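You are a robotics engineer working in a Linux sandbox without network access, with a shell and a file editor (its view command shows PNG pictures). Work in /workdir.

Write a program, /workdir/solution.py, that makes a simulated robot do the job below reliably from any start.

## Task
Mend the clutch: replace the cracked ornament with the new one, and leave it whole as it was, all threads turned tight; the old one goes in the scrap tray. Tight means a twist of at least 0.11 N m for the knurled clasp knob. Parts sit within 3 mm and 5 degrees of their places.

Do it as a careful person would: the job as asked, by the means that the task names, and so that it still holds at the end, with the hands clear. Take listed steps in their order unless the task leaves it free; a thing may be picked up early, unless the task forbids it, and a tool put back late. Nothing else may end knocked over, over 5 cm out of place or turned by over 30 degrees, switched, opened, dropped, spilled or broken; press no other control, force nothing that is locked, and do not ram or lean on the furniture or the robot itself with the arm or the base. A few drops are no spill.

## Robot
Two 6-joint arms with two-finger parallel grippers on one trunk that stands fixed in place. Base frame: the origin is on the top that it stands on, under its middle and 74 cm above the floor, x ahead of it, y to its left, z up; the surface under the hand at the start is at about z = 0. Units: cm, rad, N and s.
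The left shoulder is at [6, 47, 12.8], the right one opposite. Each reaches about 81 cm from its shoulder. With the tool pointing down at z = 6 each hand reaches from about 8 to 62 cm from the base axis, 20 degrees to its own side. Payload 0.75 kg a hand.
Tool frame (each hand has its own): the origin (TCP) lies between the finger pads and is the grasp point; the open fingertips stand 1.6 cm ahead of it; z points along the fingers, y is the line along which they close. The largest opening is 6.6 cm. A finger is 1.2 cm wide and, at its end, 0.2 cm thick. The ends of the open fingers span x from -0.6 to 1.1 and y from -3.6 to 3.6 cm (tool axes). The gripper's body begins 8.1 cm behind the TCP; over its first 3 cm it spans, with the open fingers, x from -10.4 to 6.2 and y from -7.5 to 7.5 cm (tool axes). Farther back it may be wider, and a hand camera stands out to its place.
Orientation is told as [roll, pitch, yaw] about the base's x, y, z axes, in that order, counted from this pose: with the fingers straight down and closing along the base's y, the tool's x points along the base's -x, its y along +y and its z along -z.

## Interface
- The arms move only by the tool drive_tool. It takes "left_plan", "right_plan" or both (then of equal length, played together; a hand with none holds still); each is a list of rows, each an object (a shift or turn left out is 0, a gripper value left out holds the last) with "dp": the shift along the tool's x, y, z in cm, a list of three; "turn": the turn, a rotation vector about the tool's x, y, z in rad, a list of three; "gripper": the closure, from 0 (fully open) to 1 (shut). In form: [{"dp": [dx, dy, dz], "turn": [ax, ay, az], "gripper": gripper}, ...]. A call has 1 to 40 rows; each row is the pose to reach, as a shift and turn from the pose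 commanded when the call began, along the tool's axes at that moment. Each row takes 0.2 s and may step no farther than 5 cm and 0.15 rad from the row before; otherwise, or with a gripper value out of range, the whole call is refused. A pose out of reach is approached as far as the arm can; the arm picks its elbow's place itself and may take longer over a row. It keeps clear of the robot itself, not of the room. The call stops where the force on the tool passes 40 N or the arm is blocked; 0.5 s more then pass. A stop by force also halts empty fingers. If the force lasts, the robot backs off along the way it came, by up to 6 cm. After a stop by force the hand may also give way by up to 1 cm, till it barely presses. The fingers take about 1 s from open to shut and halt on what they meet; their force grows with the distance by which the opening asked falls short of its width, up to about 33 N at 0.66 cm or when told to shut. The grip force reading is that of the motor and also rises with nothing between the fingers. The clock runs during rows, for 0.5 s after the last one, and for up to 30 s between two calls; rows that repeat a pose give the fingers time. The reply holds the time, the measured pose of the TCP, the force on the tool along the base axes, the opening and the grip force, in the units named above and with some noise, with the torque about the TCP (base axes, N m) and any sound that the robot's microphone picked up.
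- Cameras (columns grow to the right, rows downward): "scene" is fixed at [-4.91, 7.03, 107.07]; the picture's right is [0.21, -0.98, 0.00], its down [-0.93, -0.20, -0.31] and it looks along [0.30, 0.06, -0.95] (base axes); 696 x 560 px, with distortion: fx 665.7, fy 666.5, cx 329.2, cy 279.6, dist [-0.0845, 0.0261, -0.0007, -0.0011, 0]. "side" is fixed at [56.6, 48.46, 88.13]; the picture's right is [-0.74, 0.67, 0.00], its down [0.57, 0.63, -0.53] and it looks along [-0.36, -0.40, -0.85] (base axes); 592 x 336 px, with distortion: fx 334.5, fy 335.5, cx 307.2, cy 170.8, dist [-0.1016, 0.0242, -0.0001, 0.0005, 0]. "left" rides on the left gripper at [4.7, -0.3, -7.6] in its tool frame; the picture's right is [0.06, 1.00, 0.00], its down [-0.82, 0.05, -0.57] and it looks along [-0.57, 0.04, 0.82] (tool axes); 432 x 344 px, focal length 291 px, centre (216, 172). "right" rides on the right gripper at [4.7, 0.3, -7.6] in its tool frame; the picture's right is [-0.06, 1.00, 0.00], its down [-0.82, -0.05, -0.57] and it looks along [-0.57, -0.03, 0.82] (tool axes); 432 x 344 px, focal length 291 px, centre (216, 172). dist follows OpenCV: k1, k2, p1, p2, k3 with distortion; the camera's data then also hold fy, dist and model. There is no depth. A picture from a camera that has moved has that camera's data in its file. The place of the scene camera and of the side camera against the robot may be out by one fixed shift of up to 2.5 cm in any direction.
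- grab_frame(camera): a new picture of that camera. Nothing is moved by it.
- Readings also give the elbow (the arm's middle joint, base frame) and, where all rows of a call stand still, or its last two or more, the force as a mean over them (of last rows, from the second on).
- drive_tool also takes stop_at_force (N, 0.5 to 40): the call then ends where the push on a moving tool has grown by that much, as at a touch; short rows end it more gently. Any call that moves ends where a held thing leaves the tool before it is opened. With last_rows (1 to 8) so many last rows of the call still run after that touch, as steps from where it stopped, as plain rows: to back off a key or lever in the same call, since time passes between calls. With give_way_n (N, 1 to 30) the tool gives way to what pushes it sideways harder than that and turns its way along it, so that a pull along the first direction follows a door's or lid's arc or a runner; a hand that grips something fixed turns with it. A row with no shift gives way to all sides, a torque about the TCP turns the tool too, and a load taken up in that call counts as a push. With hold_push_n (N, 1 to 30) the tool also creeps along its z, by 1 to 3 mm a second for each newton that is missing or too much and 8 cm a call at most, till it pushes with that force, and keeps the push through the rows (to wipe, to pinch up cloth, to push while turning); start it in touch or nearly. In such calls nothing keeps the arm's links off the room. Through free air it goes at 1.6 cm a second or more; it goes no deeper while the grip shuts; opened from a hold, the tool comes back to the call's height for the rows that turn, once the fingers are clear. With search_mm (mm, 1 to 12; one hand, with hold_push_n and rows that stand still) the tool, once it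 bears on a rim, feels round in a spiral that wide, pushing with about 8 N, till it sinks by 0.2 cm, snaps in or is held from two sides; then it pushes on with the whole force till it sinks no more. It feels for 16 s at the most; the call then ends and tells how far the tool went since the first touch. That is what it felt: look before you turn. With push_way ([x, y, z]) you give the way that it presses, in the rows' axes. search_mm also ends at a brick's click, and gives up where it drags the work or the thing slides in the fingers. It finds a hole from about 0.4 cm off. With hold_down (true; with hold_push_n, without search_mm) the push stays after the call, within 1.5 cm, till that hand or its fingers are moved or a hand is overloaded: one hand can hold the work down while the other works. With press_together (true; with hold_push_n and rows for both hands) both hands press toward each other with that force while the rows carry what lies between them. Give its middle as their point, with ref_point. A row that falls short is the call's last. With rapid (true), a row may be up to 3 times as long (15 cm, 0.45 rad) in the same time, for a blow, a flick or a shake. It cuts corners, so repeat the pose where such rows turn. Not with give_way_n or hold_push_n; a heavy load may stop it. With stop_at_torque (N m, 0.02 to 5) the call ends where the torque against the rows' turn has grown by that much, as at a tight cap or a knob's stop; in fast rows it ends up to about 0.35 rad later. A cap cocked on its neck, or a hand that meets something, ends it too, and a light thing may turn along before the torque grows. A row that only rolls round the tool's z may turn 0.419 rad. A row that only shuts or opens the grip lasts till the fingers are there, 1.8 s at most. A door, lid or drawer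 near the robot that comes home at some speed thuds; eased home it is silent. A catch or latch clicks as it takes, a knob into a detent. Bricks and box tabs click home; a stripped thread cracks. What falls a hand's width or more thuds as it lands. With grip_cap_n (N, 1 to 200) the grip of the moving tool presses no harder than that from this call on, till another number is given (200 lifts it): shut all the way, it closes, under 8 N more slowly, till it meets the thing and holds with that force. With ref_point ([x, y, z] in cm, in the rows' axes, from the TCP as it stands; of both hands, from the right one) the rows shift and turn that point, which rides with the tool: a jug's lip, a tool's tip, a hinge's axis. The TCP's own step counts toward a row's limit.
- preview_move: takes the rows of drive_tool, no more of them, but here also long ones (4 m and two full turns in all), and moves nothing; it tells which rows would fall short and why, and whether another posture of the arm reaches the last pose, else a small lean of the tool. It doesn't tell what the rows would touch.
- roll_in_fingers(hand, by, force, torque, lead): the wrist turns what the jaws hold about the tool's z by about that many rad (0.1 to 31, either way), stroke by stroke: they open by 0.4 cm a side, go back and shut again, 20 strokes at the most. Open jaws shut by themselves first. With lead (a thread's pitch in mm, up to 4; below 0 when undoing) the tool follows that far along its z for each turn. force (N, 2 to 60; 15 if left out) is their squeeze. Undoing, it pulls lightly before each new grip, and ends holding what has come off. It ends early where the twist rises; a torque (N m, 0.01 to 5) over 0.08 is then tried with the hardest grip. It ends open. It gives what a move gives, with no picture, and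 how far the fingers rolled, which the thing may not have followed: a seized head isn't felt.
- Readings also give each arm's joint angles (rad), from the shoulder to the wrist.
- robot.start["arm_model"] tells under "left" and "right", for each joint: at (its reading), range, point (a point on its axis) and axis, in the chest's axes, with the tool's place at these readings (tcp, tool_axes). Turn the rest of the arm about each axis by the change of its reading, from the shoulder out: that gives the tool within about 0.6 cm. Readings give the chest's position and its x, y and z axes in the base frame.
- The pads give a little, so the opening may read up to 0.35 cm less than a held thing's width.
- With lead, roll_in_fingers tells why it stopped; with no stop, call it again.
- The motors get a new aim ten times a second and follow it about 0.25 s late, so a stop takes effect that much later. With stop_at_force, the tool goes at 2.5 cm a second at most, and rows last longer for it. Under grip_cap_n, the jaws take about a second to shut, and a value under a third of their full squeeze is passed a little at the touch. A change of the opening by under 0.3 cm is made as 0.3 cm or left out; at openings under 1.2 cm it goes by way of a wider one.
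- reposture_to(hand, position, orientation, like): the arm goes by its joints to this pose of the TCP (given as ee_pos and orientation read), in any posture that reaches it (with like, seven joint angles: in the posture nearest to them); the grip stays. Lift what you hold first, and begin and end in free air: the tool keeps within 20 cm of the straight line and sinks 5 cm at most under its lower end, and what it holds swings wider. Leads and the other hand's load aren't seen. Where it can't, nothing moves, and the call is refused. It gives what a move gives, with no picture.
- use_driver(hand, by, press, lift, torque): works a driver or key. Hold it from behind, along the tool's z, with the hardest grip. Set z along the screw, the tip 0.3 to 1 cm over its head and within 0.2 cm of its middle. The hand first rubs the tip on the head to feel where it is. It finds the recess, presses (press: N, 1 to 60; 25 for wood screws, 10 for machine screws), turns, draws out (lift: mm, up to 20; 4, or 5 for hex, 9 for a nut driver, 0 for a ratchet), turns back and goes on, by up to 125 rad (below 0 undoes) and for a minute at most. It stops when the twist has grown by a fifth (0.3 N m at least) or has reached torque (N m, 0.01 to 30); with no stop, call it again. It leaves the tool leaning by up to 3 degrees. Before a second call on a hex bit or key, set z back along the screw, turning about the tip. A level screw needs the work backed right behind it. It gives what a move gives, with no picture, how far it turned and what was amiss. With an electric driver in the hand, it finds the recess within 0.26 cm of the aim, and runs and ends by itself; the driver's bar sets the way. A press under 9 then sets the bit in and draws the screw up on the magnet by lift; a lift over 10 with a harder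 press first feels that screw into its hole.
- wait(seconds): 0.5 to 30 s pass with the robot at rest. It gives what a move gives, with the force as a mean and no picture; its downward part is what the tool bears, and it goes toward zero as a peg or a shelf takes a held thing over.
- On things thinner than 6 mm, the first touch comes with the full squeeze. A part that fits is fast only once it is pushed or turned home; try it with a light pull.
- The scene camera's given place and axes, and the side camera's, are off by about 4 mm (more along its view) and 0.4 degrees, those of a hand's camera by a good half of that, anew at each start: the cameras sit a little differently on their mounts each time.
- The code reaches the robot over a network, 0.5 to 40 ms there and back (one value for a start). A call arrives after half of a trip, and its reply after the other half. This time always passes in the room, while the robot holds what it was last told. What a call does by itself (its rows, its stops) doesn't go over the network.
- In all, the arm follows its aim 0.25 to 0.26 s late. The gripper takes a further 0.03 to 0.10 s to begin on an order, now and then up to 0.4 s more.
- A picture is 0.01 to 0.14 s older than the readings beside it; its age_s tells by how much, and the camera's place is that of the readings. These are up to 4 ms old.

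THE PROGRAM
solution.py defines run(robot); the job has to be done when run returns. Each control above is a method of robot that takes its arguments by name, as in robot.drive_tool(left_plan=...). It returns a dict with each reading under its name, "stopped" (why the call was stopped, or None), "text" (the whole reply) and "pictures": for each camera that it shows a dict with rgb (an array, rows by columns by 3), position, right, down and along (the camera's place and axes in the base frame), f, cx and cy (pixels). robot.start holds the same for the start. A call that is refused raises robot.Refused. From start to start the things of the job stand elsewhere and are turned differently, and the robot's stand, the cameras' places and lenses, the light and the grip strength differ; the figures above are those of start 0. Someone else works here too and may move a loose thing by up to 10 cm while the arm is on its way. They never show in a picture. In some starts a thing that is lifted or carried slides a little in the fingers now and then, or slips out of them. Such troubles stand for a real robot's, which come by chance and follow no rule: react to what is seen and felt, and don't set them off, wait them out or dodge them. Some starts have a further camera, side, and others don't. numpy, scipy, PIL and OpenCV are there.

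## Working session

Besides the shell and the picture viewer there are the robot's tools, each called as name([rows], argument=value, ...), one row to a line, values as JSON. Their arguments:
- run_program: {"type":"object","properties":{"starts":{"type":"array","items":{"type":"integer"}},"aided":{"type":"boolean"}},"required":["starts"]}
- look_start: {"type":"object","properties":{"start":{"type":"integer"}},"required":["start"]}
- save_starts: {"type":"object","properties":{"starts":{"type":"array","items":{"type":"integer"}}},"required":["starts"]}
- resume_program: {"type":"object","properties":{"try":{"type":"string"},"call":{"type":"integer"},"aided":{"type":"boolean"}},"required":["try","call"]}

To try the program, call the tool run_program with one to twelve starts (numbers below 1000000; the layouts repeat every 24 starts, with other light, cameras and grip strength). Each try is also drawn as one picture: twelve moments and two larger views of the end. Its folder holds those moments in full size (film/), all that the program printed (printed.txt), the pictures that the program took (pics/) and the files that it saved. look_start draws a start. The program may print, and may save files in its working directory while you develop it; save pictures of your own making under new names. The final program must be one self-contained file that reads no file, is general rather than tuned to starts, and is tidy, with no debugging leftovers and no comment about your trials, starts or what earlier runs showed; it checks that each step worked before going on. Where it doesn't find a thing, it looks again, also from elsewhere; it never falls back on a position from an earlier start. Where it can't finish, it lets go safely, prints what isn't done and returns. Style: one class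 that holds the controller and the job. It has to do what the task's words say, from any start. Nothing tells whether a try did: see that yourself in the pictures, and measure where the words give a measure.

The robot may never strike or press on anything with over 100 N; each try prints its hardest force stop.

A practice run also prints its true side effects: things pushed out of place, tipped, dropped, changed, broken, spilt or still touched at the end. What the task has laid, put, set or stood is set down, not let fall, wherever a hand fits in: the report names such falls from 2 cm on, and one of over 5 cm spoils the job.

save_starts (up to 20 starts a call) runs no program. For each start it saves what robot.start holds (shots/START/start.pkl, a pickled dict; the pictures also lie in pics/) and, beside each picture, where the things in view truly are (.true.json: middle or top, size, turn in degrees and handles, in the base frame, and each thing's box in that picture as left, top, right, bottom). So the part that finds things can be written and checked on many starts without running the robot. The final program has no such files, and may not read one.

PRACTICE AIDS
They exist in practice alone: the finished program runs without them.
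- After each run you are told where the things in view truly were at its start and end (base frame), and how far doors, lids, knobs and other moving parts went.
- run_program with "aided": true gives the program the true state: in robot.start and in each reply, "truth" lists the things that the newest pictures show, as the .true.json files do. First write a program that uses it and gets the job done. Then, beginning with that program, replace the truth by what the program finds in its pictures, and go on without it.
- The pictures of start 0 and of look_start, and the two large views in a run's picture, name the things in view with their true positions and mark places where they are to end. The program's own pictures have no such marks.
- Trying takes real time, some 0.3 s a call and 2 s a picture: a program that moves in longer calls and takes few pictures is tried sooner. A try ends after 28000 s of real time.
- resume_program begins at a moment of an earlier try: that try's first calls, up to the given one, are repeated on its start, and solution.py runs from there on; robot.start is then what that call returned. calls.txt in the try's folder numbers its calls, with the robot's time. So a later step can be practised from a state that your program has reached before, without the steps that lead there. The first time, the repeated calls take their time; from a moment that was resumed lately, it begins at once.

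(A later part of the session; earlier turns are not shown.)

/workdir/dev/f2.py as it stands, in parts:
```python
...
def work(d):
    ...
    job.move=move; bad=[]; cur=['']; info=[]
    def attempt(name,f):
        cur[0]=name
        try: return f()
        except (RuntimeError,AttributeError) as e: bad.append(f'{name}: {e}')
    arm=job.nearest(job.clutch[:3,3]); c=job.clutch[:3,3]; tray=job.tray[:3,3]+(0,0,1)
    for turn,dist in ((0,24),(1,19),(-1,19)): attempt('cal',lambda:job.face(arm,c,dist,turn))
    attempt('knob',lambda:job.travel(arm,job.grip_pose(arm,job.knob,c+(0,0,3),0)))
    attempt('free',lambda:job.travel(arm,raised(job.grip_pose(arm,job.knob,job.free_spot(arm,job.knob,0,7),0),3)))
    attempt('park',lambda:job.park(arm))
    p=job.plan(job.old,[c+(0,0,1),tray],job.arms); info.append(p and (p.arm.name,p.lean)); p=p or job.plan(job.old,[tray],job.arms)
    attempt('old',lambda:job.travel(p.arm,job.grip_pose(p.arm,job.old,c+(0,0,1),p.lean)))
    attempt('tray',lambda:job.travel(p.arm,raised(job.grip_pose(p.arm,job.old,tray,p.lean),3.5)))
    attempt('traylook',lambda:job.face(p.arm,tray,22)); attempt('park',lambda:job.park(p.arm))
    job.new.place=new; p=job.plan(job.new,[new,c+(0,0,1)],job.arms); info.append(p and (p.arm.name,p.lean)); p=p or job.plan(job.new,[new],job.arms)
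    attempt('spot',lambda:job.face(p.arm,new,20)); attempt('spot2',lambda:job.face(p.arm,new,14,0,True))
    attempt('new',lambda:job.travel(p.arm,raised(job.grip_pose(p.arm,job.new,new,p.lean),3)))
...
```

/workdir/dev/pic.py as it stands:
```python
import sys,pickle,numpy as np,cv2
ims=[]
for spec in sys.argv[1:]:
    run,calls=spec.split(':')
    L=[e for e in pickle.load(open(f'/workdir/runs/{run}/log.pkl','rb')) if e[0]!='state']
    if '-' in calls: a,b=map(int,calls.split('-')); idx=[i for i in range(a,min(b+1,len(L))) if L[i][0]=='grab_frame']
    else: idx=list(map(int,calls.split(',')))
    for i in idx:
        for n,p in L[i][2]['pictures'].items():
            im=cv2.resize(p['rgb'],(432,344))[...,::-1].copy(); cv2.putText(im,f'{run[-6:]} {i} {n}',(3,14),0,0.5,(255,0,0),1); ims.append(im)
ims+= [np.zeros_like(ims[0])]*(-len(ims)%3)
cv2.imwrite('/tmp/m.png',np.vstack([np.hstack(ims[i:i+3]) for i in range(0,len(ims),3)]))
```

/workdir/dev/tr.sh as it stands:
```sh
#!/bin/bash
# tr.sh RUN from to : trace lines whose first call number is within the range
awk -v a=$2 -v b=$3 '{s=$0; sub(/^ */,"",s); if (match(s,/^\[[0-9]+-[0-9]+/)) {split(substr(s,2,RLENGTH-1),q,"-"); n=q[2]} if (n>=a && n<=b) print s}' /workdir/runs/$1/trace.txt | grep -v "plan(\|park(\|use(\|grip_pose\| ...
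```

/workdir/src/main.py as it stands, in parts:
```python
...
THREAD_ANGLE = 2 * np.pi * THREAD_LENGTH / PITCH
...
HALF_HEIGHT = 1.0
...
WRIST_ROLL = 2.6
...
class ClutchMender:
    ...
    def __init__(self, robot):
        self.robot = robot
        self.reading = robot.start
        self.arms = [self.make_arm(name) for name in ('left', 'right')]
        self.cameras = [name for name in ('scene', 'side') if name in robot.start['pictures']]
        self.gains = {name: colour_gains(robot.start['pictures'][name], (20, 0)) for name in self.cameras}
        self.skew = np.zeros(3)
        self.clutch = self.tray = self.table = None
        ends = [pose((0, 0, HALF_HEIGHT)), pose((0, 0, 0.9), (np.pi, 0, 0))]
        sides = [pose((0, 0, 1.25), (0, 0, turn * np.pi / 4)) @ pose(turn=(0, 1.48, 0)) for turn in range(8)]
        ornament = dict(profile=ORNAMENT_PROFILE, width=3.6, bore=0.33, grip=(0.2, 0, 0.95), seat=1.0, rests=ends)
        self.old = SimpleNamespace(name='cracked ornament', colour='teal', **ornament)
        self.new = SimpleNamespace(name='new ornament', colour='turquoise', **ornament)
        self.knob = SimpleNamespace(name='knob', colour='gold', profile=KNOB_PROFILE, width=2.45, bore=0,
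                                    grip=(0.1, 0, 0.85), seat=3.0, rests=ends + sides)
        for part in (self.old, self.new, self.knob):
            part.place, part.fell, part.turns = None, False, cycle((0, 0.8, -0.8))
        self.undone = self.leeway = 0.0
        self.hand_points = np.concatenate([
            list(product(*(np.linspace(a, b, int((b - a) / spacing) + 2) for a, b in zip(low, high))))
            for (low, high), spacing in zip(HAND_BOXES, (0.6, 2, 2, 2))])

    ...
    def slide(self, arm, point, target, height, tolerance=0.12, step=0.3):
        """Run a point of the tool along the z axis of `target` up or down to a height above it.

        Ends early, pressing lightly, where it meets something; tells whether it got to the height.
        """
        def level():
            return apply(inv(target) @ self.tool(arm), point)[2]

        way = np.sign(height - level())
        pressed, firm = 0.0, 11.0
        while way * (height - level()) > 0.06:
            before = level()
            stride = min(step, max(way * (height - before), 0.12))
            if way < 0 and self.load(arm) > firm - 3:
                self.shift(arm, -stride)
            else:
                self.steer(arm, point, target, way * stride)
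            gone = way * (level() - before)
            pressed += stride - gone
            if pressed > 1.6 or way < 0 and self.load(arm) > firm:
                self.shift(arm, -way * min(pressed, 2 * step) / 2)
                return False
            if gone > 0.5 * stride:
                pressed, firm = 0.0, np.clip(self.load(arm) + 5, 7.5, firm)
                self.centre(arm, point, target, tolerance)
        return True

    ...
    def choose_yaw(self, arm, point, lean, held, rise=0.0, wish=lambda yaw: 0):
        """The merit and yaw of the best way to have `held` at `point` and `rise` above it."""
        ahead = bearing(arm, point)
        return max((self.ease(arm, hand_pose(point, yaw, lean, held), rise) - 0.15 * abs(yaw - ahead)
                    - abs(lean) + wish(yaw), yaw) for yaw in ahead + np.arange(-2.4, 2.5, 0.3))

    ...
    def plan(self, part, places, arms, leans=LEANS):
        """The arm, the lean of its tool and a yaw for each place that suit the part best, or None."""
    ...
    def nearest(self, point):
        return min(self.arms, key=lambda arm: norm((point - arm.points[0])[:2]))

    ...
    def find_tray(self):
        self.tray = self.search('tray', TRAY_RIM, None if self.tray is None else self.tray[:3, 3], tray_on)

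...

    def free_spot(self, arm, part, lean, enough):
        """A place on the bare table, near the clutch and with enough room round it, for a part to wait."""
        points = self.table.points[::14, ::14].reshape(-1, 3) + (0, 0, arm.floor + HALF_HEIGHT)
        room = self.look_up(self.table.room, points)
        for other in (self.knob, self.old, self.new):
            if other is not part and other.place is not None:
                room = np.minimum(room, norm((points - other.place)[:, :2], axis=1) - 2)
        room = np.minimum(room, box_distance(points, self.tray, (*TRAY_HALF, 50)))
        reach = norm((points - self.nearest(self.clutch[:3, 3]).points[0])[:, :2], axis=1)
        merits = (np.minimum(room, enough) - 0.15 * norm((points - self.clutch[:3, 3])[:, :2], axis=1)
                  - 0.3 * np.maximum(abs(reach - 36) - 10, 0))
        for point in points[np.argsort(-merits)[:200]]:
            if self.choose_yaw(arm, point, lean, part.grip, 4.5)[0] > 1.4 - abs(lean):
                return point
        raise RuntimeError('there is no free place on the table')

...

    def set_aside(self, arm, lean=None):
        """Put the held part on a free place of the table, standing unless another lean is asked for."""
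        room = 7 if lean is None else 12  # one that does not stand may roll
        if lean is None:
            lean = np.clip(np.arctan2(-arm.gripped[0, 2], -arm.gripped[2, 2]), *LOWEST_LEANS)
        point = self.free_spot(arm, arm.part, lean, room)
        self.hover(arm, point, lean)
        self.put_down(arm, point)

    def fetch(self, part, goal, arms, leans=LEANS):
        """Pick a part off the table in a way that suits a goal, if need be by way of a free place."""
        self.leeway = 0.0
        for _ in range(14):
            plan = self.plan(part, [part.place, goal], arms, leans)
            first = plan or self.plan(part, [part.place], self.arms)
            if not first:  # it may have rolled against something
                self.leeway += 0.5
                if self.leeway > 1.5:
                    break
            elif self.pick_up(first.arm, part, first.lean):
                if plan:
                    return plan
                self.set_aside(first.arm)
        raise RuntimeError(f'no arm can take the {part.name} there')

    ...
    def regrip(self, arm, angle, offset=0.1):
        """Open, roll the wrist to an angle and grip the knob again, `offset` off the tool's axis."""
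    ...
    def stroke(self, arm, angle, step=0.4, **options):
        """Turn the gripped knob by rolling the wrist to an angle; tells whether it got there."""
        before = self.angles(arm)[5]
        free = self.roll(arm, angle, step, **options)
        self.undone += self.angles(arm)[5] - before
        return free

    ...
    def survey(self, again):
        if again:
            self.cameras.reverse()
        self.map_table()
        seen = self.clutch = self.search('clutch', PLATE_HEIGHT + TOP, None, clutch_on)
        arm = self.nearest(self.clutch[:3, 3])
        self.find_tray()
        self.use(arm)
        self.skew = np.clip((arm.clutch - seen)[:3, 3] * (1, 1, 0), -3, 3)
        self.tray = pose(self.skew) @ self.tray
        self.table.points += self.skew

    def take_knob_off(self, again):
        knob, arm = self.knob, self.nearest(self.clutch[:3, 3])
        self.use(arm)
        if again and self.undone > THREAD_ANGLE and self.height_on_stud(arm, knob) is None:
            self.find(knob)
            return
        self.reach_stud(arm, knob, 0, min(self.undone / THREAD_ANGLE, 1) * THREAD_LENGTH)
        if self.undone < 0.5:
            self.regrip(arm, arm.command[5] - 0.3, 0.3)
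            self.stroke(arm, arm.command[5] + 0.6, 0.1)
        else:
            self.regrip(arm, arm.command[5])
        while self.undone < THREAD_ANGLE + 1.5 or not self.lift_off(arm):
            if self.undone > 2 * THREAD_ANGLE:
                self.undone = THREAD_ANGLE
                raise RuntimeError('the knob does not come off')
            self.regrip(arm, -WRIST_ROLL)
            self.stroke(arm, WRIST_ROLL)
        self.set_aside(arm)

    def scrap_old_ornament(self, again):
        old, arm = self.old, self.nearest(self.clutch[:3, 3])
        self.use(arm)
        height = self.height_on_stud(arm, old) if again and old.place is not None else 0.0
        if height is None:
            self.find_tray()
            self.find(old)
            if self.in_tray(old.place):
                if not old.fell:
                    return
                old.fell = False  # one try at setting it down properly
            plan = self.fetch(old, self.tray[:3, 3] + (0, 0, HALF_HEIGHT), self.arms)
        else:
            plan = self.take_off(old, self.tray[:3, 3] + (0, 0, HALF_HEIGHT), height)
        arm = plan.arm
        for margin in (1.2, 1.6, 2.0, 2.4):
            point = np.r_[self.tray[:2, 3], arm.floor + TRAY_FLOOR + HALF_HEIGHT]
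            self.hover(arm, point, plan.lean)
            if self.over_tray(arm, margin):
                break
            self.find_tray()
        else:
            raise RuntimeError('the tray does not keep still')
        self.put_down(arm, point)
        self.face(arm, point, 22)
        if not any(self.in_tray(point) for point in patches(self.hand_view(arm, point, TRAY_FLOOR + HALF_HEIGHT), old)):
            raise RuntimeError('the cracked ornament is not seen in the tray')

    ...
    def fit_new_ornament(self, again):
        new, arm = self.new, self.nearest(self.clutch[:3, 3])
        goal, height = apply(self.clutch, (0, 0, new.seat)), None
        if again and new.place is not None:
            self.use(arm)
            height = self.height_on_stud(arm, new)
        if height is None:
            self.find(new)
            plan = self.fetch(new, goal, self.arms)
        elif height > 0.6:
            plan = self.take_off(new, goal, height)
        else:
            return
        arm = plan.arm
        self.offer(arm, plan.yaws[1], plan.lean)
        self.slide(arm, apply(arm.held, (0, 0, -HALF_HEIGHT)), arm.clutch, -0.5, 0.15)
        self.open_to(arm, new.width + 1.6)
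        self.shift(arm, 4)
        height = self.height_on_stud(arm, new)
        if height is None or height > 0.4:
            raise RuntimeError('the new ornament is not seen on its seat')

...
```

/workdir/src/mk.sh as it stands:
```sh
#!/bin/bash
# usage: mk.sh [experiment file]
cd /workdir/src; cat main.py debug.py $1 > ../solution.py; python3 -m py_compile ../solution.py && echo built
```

```bash
cd /workdir; dev/tr.sh 042_start113 0 300 200 | grep "watch_clutch\|first_sight\|calibr" | cut -c1-150 | head -30; python3 dev/pic.py 042_start113:75,78,85,97,100,107,164,170,206
```

```text
[9-10 t8] first_sight(left,..) -> True hits 152 share 0.96 clutch T[12.68  9.6  12.41]z[ 0. -0.]
[12-12 t13] watch_clutch(left) -> True hits 112 share 0.76 clutch T[12.15 10.05 12.46]z[-0.  0.]
[14-14 t18] watch_clutch(left) -> True hits 176 share 0.95 clutch T[12.24 10.27 12.57]z[-0.2  0. ]
[6-14 t18] calibrate(left) dq [-0.31 -0.24 -0.1  -1.3  -1.98 -1.77] floor 0.47
[18-18 t24] watch_clutch(left) -> True hits 111 share 0.75 clutch T[12.19 10.23 12.54]z[ 0.2 -0. ]
[20-20 t25] watch_clutch(left) -> True hits 91 share 0.70 clutch T[12.2  10.2  12.47]z[0.1 0.1]
[76-75 t112] watch_clutch(left,..,True) -> True hits 45 share 1.00 clutch T[12.12 10.25 12.53]z[1.6 0.3] rel [-0.05 -0.05  4.06] tilt 1.2 TRUE [ 0.  -
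[79-78 t113] watch_clutch(left,..,True) -> False hits 32 share 0.97 clutch T[12.12 10.25 12.53]z[1.6 0.3] rel [-0.03 -0.13  4.58] tilt 1.2 TRUE [ 0.  
[85-85 t118] watch_clutch(left) -> True hits 37 share 1.00 clutch T[12.19 10.26 12.57]z[2.4 0.4] rel [0.01 0.02 3.4 ] tilt 1.9 TRUE [0.1 0.  3.5] tilt
[98-97 t131] watch_clutch(left,..,True) -> True hits 43 share 0.98 clutch T[12.19 10.36 12.52]z[2.4 0.3] rel [0.3  0.14 4.2 ] tilt 2.9 TRUE [0.3 0.1 4
[101-100 t133] watch_clutch(left,..,True) -> False hits 34 share 0.97 clutch T[12.19 10.36 12.52]z[2.4 0.3] rel [0.24 0.06 4.5 ] tilt 2.8 TRUE [0.3 0.
[107-107 t137] watch_clutch(left) -> True hits 39 share 0.97 clutch T[12.22 10.31 12.64]z[3.  0.6] rel [0.03 0.05 3.39] tilt 2.5 TRUE [0.1 0.  3.5] ti
[122-121 t160] watch_clutch(left,..,True) -> True hits 104 share 0.95 clutch T[12.27 10.24 12.66]z[ 2.5 -0.5]
[124-124 t164] watch_clutch(left) -> True hits 109 share 0.75 clutch T[12.29 10.24 12.49]z[0.3 0.1]
[127-127 t166] watch_clutch(left) -> True hits 90 share 0.69 clutch T[12.46 10.25 12.5 ]z[0.1 0.2]
[143-142 t177] watch_clutch(left,..,True) -> True hits 93 share 0.72 clutch T[12.43 10.33 13.14]z[-0.3 -0.1] rel [-0.04  0.02  3.51] tilt 0.4 TRUE [0.
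[152-152 t183] watch_clutch(left) -> True hits 92 share 0.71 clutch T[12.37 10.3  12.51]z[-0.4  0.1] rel [-0.06  0.04  3.5 ] tilt 0.5 TRUE [0.  0.  3.
[165-164 t196] watch_clutch(left,..,True) -> False hits 34 share 0.94 clutch T[12.37 10.3  12.51]z[-0.4  0.1] rel [-0.1   0.04  4.11] tilt 1.1 TRUE [0
[170-170 t200] watch_clutch(left) -> True hits 46 share 0.98 clutch T[12.26 10.34 12.49]z[1.5 0.4] rel [-0.01  0.1   3.52] tilt 1.3 TRUE [0.  0.  3.6]
[186-185 t227] watch_clutch(left,..,True) -> True hits 130 share 0.94 clutch T[12.3  10.16 12.57]z[ 1.4 -0.4]
[188-188 t231] watch_clutch(left) -> True hits 112 share 0.76 clutch T[12.31 10.23 12.5 ]z[0.1 0. ]
[192-192 t234] watch_clutch(left) -> True hits 96 share 0.74 clutch T[12.29 10.21 12.44]z[0.  0.1]
[207-206 t244] watch_clutch(left,..,True) -> True hits 96 share 0.73 clutch T[12.24 10.39 12.44]z[-0.3 -0.1] rel [-0.18 -0.18  4.06] tilt 0.1 TRUE [-0
[211-210 t246] watch_clutch(left,..,True) -> True hits 99 share 0.73 clutch T[12.28 10.41 12.43]z[-0.2 -0.1] rel [-0.12 -0.12  4.61] tilt 0.6 TRUE [-0
[221-222 t262] first_sight(left,..) -> True hits 122 share 0.96 clutch T[13.17  9.56 12.74]z[ 0. -0.]
[224-224 t267] watch_clutch(left) -> True hits 114 share 0.79 clutch T[12.27 10.16 12.6 ]z[0. 0.]
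[226-226 t271] watch_clutch(left) -> True hits 177 share 0.94 clutch T[12.18 10.18 12.57]z[-0.1  0.2]
[218-226 t271] calibrate(left) dq [-0.54 -0.13 -0.11 -1.14 -2.05 -1.83] floor 0.47
[229-228 t274] watch_clutch(left,..,True) -> True hits 132 share 0.94 clutch T[12.21 10.19 12.58]z[ 0.9 -0.4]
[231-231 t279] watch_clutch(left) -> True hits 111 share 0.76 clutch T[12.18 10.17 12.56]z[0.3 0.1]
```

View /tmp/m.png

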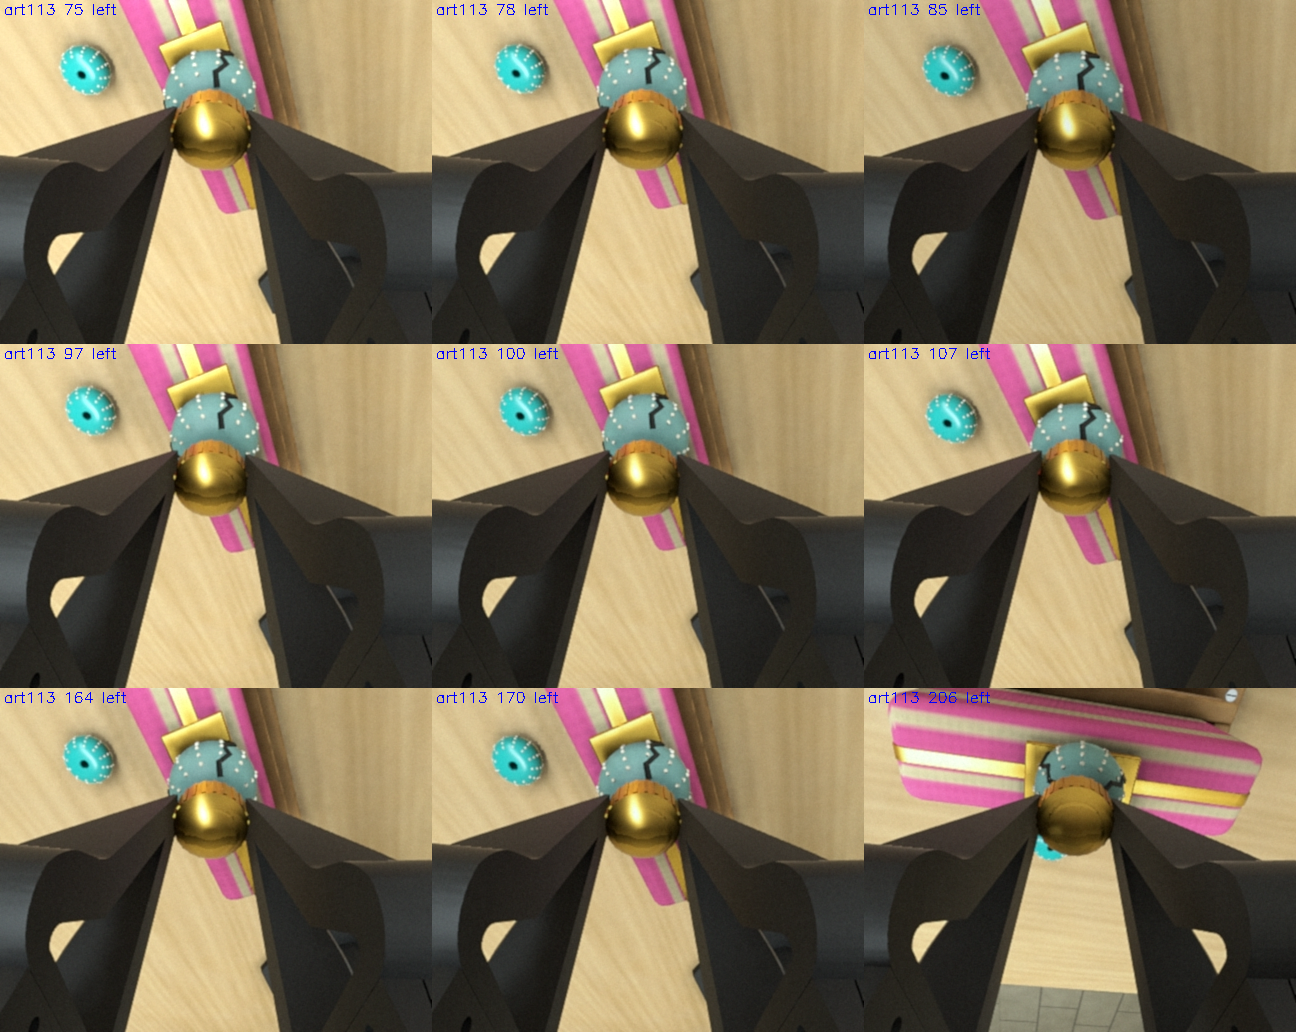

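```bash
cd /workdir; awk '/\[44[0-9]-|\[45[0-9]-|\[46[0-9]-|\[47[0-9]-|!! 46/' runs/042_start113/trace.txt | sed 's/  */ /g' | grep -v "centre\|watch_clutch" | cut -c1-190 | head -40; echo; grep -n -B14 "Could not" runs/042_start115/trace.txt | sed 's/  */ /g' | grep -v "plan(\|park(" | cut -c1-220; grep -A25 "Could not" runs/042_start115/trace.txt | grep "spot\|find\|height" | sed 's/  */ /g' | cut -c1-200
```

```text
 [442-441 t488] watch_held(left,..) -> True hits 16 share 0.79 held T[ 0.03 -0.02 1.14]z[-0.3 -0.6] rel [-0.05 0.06 3.25] tilt 0.4 TRUE [0. 0. 3.3] tilt 1 yaw 63.0 cl [11.0, 10.0, 8.0] 0
 [441-441 t488] watch_both(left,True) -> True hits 88 share 0.71
 [442-441 t488] caught(left) -> True
 [442-450 t495] slide(left,[ 0.04 -0.01 2.14],T[12.23 10.17 12.44]z[-0.3 0.1],-0.50,0.15) -> False rel [-0.03 -0.05 1.01] tilt 0.7 TRUE [ 0. -0.1 1. ] tilt 1 yaw 63.0 cl [11.0, 10.0, 8.0] 0
 [453-453 t501] travel(left,T[11.45 12.89 18.47]z[ 0. -0.]) -> None
 [453-453 t501] face(left,[12.23 10.18 13.44],15,0) -> None
 [453-454 t501] height_on_stud(left,new ornament) -> -0.00 hits 17 share 0.68
 [455-454 t501] park(right) -> None
 [455-454 t501] use(left) -> None
 [455-454 t501] plan(knob,[[-0.04 14.87 1.43],[12.33 10.11 15.5 ]],[left],[0]) -> {arm=left lean=0 yaws=[-2.06,0.10]}
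 [455-454 t501] park(right) -> None
 [455-454 t501] use(left) -> None
 [456-458 t507] travel(left,T[ 0.51 20.22 10.81]z[-0. -0.]) -> None
 [456-458 t507] face(left,[-0.04 14.87 1.47],20,0,False) -> None
 !! 462 drive_tool None [('left hand out of reach, approached as far as the arm can', "row 1 (row 1: the arm would meet the robot's body; short by 2.7 cm and 0.0 rad)")]
 [460-462 t511] travel(left,T[-0.87 13.76 7.25]z[ 5.3 10.1]) -> RAISED
 [460-462 t511] face(left,[-0.07 14.93 1.47],14,0,True) -> RAISED
 [456-462 t511] spot(left,knob) -> RAISED
 [455-462 t511] pick_up(left,knob,0) -> RAISED
 [455-462 t511] fetch(knob,[12.33 10.11 15.5 ],[left],[0]) -> RAISED
 [455-462 t511] put_knob_on(False) -> RAISED
 [464-464 t516] travel(left,T[28. 45.12 28. ]z[ 0. -0.]) -> None
 [464-464 t516] park(left) -> None
 [466-465 t517] park(right) -> None
 [463-465 t517] let_go() -> None
 [466-465 t517] park(right) -> None
 [466-465 t517] use(left) -> None
 [466-467 t521] travel(left,T[10.78 12.47 20.53]z[ 0. -0.]) -> None
 [466-467 t521] face(left,[12.33 10.11 15.5 ],15,0) -> None
 [469-469 t524] travel(left,T[ 9.75 11.18 20.56]z[ 0. -0.]) -> None
 [469-469 t524] face(left,[12.36 10.11 15.52],15,0.80) -> None
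 [466-470 t524] height_on_stud(left,knob) -> None hits 111 share 0.80
 [471-472 t529] travel(left,T[28. 45.12 28. ]z[ 0. -0.]) -> None
 [471-472 t529] park(left,right) -> None
 [471-473 t529] search(knob,1.00,[-0.07 14.93 1.29],..) -> [ 0.3 15.16 1. ]
 [471-473 t529] find(knob) -> None
 [474-473 t529] plan(knob,[[ 0.3 15.16 1. ],[12.31 10.18 15.46]],[left],[0]) -> {arm=left lean=0 yaws=[-2.35,0.10]}
 [474-473 t529] park(right) -> None
 [474-473 t529] use(left) -> None
 [475-478 t542] travel(left,T[-3.58 18.88 10.81]z[ 0. -0.]) -> None

202- [248-247 t295] grip_pose(right,knob,[16.11 3.05 1.19],0) -> T[16.13 3.14 2.04]z[0. 0.]
203- [248-248 t298] travel(right,T[16.13 3.14 5.04]z[0. 0.]) -> None
204- [249-250 t300] settle(right,T[16.13 3.14 5.04]z[0. 0.],0.30) -> None miss [-0.1 -0.14 0.03] [-0.01 0.3 0.22]
205- [251-251 t300] stays(right,knob) -> True hits 67 share 0.84 rest [16.07 2.85 1.5 ] axis [ 0. -0. 1.] TRUE [15.3, 3.2, 1.0] tilt 0
206- [252-260 t307] settle(right,T[16.09 2.95 3.35]z[0. 0.]) -> None miss [ 0.09 -0.15 0.2 ] [0.1 0.01 0.35]
207- [261-266 t311] slide(right,[0.1 0. 0.85],T[16.07 2.85 1.5 ]z[0. 0.],0,0.12,0.40) -> False
208- [267-267 t311] stays(right,knob) -> True hits 64 share 0.80 rest [16.09 2.78 1.59] axis [ 0. -0. 1.] TRUE [15.3, 3.2, 1.0] tilt 0
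209- [248-267 t311] reach_table(right,knob,T[16.13 3.14 2.04]z[0. 0.]) -> True
210- [268-268 t313] grasp(right,knob,T[16.09 2.78 1.59]z[0. 0.]) -> RAISED undone 42.1 tw 0.03 open 0.0 F [-1.4, -4.0, 6.0] M [0.05, -0.05, 0.03]
211- [241-268 t313] pick_up(right,knob,0) -> RAISED
212- [232-268 t313] fetch(knob,[29.9 -0.48 15.33],[right],[0]) -> RAISED
213- [232-268 t313] put_knob_on(False) -> RAISED
214:Could not screw the knob on tight: the fingers did not get hold of the knob.
 [273-277 t329] height_on_stud(right,knob) -> None hits 111 share 0.96
 [278-280 t334] find(knob) -> None
 [282-288 t348] spot(right,knob) -> True hits 67 share 0.84 rest [16.07 2.99 1.14] axis [-0. -0. 1.] TRUE [15.2, 3.2, 1.0] tilt 0
```

```bash
cd /workdir; cat dev/i1.py; python3 dev/i1.py 042_start115 249 268 | cut -c1-200; grep -h "slide(.*0,0.12,0.40) -> False\|slide(.*,0) -> False" runs/02[5-9]*/trace.txt runs/03*/trace.txt runs/04*/trace.txt | wc -l;  grep -h "slide(.*0,0.12,0.40) -> True" runs/02[5-9]*/trace.txt runs/03*/trace.txt runs/04*/trace.txt | wc -l
```

```text
import sys,pickle,warnings; warnings.simplefilter('ignore')
sys.path.insert(0,'/workdir/src')
from main import *
np.set_printoptions(precision=2,suppress=True,linewidth=170)
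L=[e for e in pickle.load(open(f'/workdir/runs/{sys.argv[1]}/log.pkl','rb')) if e[0]!='state']
a,b=int(sys.argv[2]),int(sys.argv[3])
for i in range(a,b+1):
    n,k,r=L[i]
    h='left' if 'left_plan' in k else 'right'
    if n=='drive_tool':
        rows=k[h+'_plan']
        print(i,h,len(rows),np.array(rows[-1].get('dp',[0,0,0])),np.array(rows[-1].get('turn',[0,0,0])),'->',r[h+'_ee_pos'],r[h+'_joint angles'],'F',r[h+'_contact_force'],'elbow',r[h+'_elbow'],r['stopped'])
    else: print(i,n,k)
print([(t['name'],t.get('centre'),t.get('yaw')) for t in L[b][2].get('truth',[])])
249 right 2 [-0.36 -0.36 -1.46] [-0.01 -0.03  0.01] -> [15.45, 2.66, 4.81] [1.372, 0.628, 0.0, 1.243, 0.031, 1.3, 0.045] F [1.5, 6.7, -1.7] elbow [10.5, -25.0, 33.62] None
250 right 1 [-0.24 -0.11 -0.35] [-0.   -0.01 -0.  ] -> [15.48, 2.72, 5.16] [1.37, 0.627, 0.0, 1.232, 0.033, 1.312, 0.045] F [0.4, 3.7, -3.0] elbow [10.5, -25.0, 33.62] None
251 grab_frame {'camera': 'right'}
252 right 2 [-0.02 -0.16  1.73] [ 0.   -0.01 -0.  ] -> [15.85, 3.28, 4.94] [1.363, 0.625, 0.0, 1.241, 0.038, 1.267, 0.042] F [-0.4, 2.3, 3.1] elbow [10.59, -25.11, 33.6] None
253 right 2 [0.73 0.08 1.56] [ 0.01  0.03 -0.01] -> [15.85, 2.51, 3.53] [1.363, 0.632, 0.0, 1.279, 0.03, 1.246, 0.042] F [0.8, 0.8, 2.7] elbow [10.61, -25.0, 33.5] None
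254 right 1 [-0.03  0.49  0.14] [-0.    0.01 -0.01] -> [15.36, 2.38, 3.08] [1.37, 0.641, 0.0, 1.281, 0.035, 1.253, 0.038] F [-1.8, -7.4, 0.9] elbow [10.48, -24.78, 33.31] None
255 right 1 [-0.34 -0.08 -0.39] [ 0.   -0.01  0.  ] -> [15.46, 2.51, 3.27] [1.37, 0.646, 0.0, 1.264, 0.031, 1.269, 0.038] F [-2.2, -10.4, 0.0] elbow [10.5, -24.59, 33.2] None
256 right 1 [-0.21 -0.09 -0.16] [-0.   -0.01  0.01] -> [15.49, 2.83, 3.34] [1.37, 0.648, 0.0, 1.257, 0.031, 1.26, 0.038] F [-1.9, -9.7, -0.5] elbow [10.49, -24.59, 33.11] None
257 right 1 [ 0.16 -0.08 -0.07] [-0.    0.    0.01] -> [15.44, 3.0, 3.36] [1.37, 0.648, 0.0, 1.257, 0.037, 1.253, 0.038] F [0.6, 3.5, 0.9] elbow [10.49, -24.59, 33.11] None
258 right 1 [ 0.36 -0.23 -0.13] [0.   0.01 0.01] -> [15.46, 2.58, 2.92] [1.37, 0.648, 0.0, 1.271, 0.033, 1.251, 0.038] F [0.8, 8.1, -0.8] elbow [10.6, -24.59, 33.1] None
259 right 1 [-0.09 -0.11 -0.61] [-0.   -0.01  0.01] -> [15.56, 2.34, 2.99] [1.367, 0.648, 0.0, 1.271, 0.033, 1.265, 0.044] F [0.3, 5.9, -2.4] elbow [10.6, -24.59, 33.1] None
260 right 1 [-0.43  0.13 -0.7 ] [-0.   -0.02 -0.01] -> [15.61, 2.52, 3.54] [1.367, 0.635, 0.0, 1.271, 0.031, 1.26, 0.045] F [0.3, 1.1, -3.7] elbow [10.61, -24.9, 33.39] None
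261 right 1 [-0.1   0.14  0.41] [-0. -0. -0.] -> [15.69, 3.0, 3.62] [1.367, 0.635, 0.0, 1.269, 0.035, 1.239, 0.045] F [1.8, 6.6, -0.8] elbow [10.61, -24.9, 33.39] None
262 right 1 [0.28 0.02 0.4 ] [ 0.    0.01 -0.  ] -> [15.68, 2.97, 3.63] [1.367, 0.635, 0.0, 1.269, 0.033, 1.241, 0.045] F [1.0, 4.7, 0.2] elbow [10.61, -24.9, 33.39] None
263 right 1 [0.25 0.07 0.4 ] [ 0.    0.01 -0.  ] -> [15.65, 2.82, 3.63] [1.367, 0.635, 0.0, 1.269, 0.033, 1.248, 0.045] F [2.1, 4.7, 1.0] elbow [10.61, -24.9, 33.39] None
264 right 1 [0.14 0.08 0.4 ] [ 0.    0.01 -0.  ] -> [15.64, 2.67, 3.45] [1.367, 0.635, 0.0, 1.276, 0.033, 1.244, 0.045] F [0.1, 2.6, 1.1] elbow [10.61, -24.9, 33.39] None
265 right 1 [0.04 0.08 0.4 ] [ 0.  0. -0.] -> [15.61, 2.7, 3.29] [1.367, 0.635, 0.0, 1.281, 0.033, 1.237, 0.045] F [0.6, 1.9, 2.2] elbow [10.61, -24.9, 33.39] None
266 right 1 [ 0.01  0.02 -0.4 ] [-0.  0. -0.] -> [15.59, 2.55, 3.28] [1.367, 0.635, 0.0, 1.281, 0.033, 1.244, 0.045] F [0.1, -2.1, 1.2] elbow [10.61, -24.9, 33.39] None
267 grab_frame {'camera': 'right'}
268 right 1 [0 0 0] [0 0 0] -> [15.47, 2.67, 3.84] [1.37, 0.627, 0.0, 1.279, 0.031, 1.246, 0.045] F [-1.4, -4.0, 6.0] elbow [10.38, -25.02, 33.6] None
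[('ornament', [29.1, -0.1, 13.1], -150.0), ('knurled clasp knob', [15.3, 3.2, 1.0], 115.0), ('cracked ornament', [37.5, 29.8, 1.4], -125.0), ('scrap tray', None, -102.0), ('box clutch', [29.1, -0.1, 8
3
328
```

```bash
cd /workdir; grep -n "nearest(" src/main.py; cat > /tmp/ed.py <<'EOF'
p='/workdir/src/main.py'
s=open(p).read()
def rep(a,b,n=1):
    global s
    assert s.count(a)==n,(s.count(a),a)
    s=s.replace(a,b)
# A: one arm turns the knob throughout; a waiting place suits the arm that takes the part next
rep('''        self.clutch = self.tray = self.table = None
''','''        self.clutch = self.tray = self.table = self.turner = None
''')
rep('''        arm = self.nearest(self.clutch[:3, 3])
        self.find_tray()
''','''        arm = self.turner = self.nearest(self.clutch[:3, 3])
        self.find_tray()
''')
rep('''self.knob, self.nearest(self.clutch[:3, 3])''','''self.knob, self.turner''',2)
rep('''self.old, self.nearest(self.clutch[:3, 3])''','''self.old, self.turner''')
rep('''self.new, self.nearest(self.clutch[:3, 3])''','''self.new, self.turner''')
rep('''    def free_spot(self, arm, part, lean, enough):
        """A place on the bare table, near the clutch and with enough room round it, for a part to wait."""''',
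'''    def free_spot(self, part, giver, taker, enough):
        """A place on the bare table, near the clutch and with enough room round it, for a part to wait.

        It suits the arm and lean that put the part there and, if possible, those that are to take it up.
        """''')
rep('''(0, 0, arm.floor + HALF_HEIGHT)
        room = self.look_up''','''(0, 0, giver[0].floor + HALF_HEIGHT)
        room = self.look_up''')
rep('''(points - self.nearest(self.clutch[:3, 3]).points[0])''','''(points - taker[0].points[0])''')
rep('''        for point in points[np.argsort(-merits)[:200]]:
            if self.choose_yaw(arm, point, lean, part.grip, 4.5)[0] > 1.4 - abs(lean):
                return point
''','''        for users, point in product(([giver, taker], [giver]), points[np.argsort(-merits)[:300]]):
            if all(self.choose_yaw(arm, point, lean, part.grip, 4.5)[0] > 1.4 - abs(lean) for arm, lean in users):
                return point
''')
rep('''    def set_aside(self, arm, lean=None):
        """Put the held part on a free place of the table, standing unless another lean is asked for."""''',
'''    def set_aside(self, arm, lean=None, then=None):
        """Put the held part on a free place, standing unless another lean is asked for, for the plan `then`."""''')
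rep('''        point = self.free_spot(arm, arm.part, lean, room)
''','''        point = self.free_spot(arm.part, (arm, lean), (then.arm, then.lean) if then else (self.turner, 0), room)
''')
rep('''                    return plan
                self.set_aside(first.arm)
''','''                    return plan
                self.set_aside(first.arm, then=self.plan(part, [goal], arms, leans))
''')
rep('''        self.set_aside(first.arm)
        return self.fetch(part, goal, self.arms)''','''        self.set_aside(first.arm, then=self.plan(part, [goal], self.arms))
        return self.fetch(part, goal, self.arms)''')

# B: the last stroke ends facing the clutch's long side
rep('''        if self.undone < 0.5:
            self.regrip(arm, arm.command[5] - 0.3, 0.3)''','''        broadside = WRIST_ROLL - (WRIST_ROLL - arm.command[5]) % np.pi  # the last stroke ends with this good view
        if self.undone < 0.5:
            self.regrip(arm, arm.command[5] - 0.3, 0.3)''')
rep('''            self.stroke(arm, WRIST_ROLL)
        self.set_aside(arm)''','''            self.stroke(arm, WRIST_ROLL if self.undone + 2 * WRIST_ROLL < THREAD_ANGLE + 1 else broadside)
        self.set_aside(arm)''')

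# friction at the start of a slide
rep('''        pressed, firm = 0.0, 11.0
''','''        pressed, play, firm = 0.0, 3.0, 11.0  # the joints' friction takes up the first steps
''')
rep('''            if pressed > 1.6 or way''','''            if pressed > play or way''')
rep('''                pressed, firm = 0.0, np.clip(''','''                pressed, play, firm = 0.0, 1.6, np.clip(''')
open(p,'w').write(s)
EOF
python3 /tmp/ed.py; awk 'length>120' src/main.py; sed -i 's/job.free_spot(arm,job.knob,0,7)/job.free_spot(job.knob,(arm,0),(arm,0),7)/' dev/f2.py; grep -h "free_spot" runs/042_*/trace.txt | sed 's/  */ /g' | head -3; grep -h "stroke(" runs/042_start108/trace.txt | sed 's/.*stroke/stroke/; s/ rel.*undone/ undone/; s/ tw.*//' | head -12
```

```text
784:    def nearest(self, point):
868:            arm = next((arm for arm in self.arms if arm.part), self.nearest(point))
923:        reach = norm((points - self.nearest(self.clutch[:3, 3]).points[0])[:, :2], axis=1)
1358:        arm = self.nearest(self.clutch[:3, 3])
1366:        knob, arm = self.knob, self.nearest(self.clutch[:3, 3])
1386:        old, arm = self.old, self.nearest(self.clutch[:3, 3])
1426:        new, arm = self.new, self.nearest(self.clutch[:3, 3])
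1448:        knob, arm = self.knob, self.nearest(self.clutch[:3, 3])
 [80-79 t119] free_spot(left,knob,-0.01,7) -> [18.35 2.58 1.17]
 [91-90 t120] free_spot(right,knob,0.01,7) -> [12.54 -9.08 1.34]
 [100-99 t127] free_spot(right,knob,0.02,7) -> [ 36.13 -14.52 1.35]
stroke(left,1.51,0.10) -> True undone 0.6
stroke(left,2.60) -> True undone 5.8
stroke(left,2.60) -> True undone 11.0
stroke(left,2.60) -> True undone 16.1
stroke(left,2.60) -> True undone 21.3
stroke(left,2.60) -> True undone 26.5
stroke(left,2.60) -> True undone 31.7
stroke(left,2.60) -> True undone 36.9
stroke(left,2.60) -> True undone 42.1
stroke(right,-2.60,0.15) -> True undone 37.8
stroke(right,-2.60,0.40) -> True undone 32.7
stroke(right,-2.60,0.40) -> True undone 27.5
```

```bash
cd /workdir; cp src/main.py src/main_v13.py; src/mk.sh
```

```text
built
```

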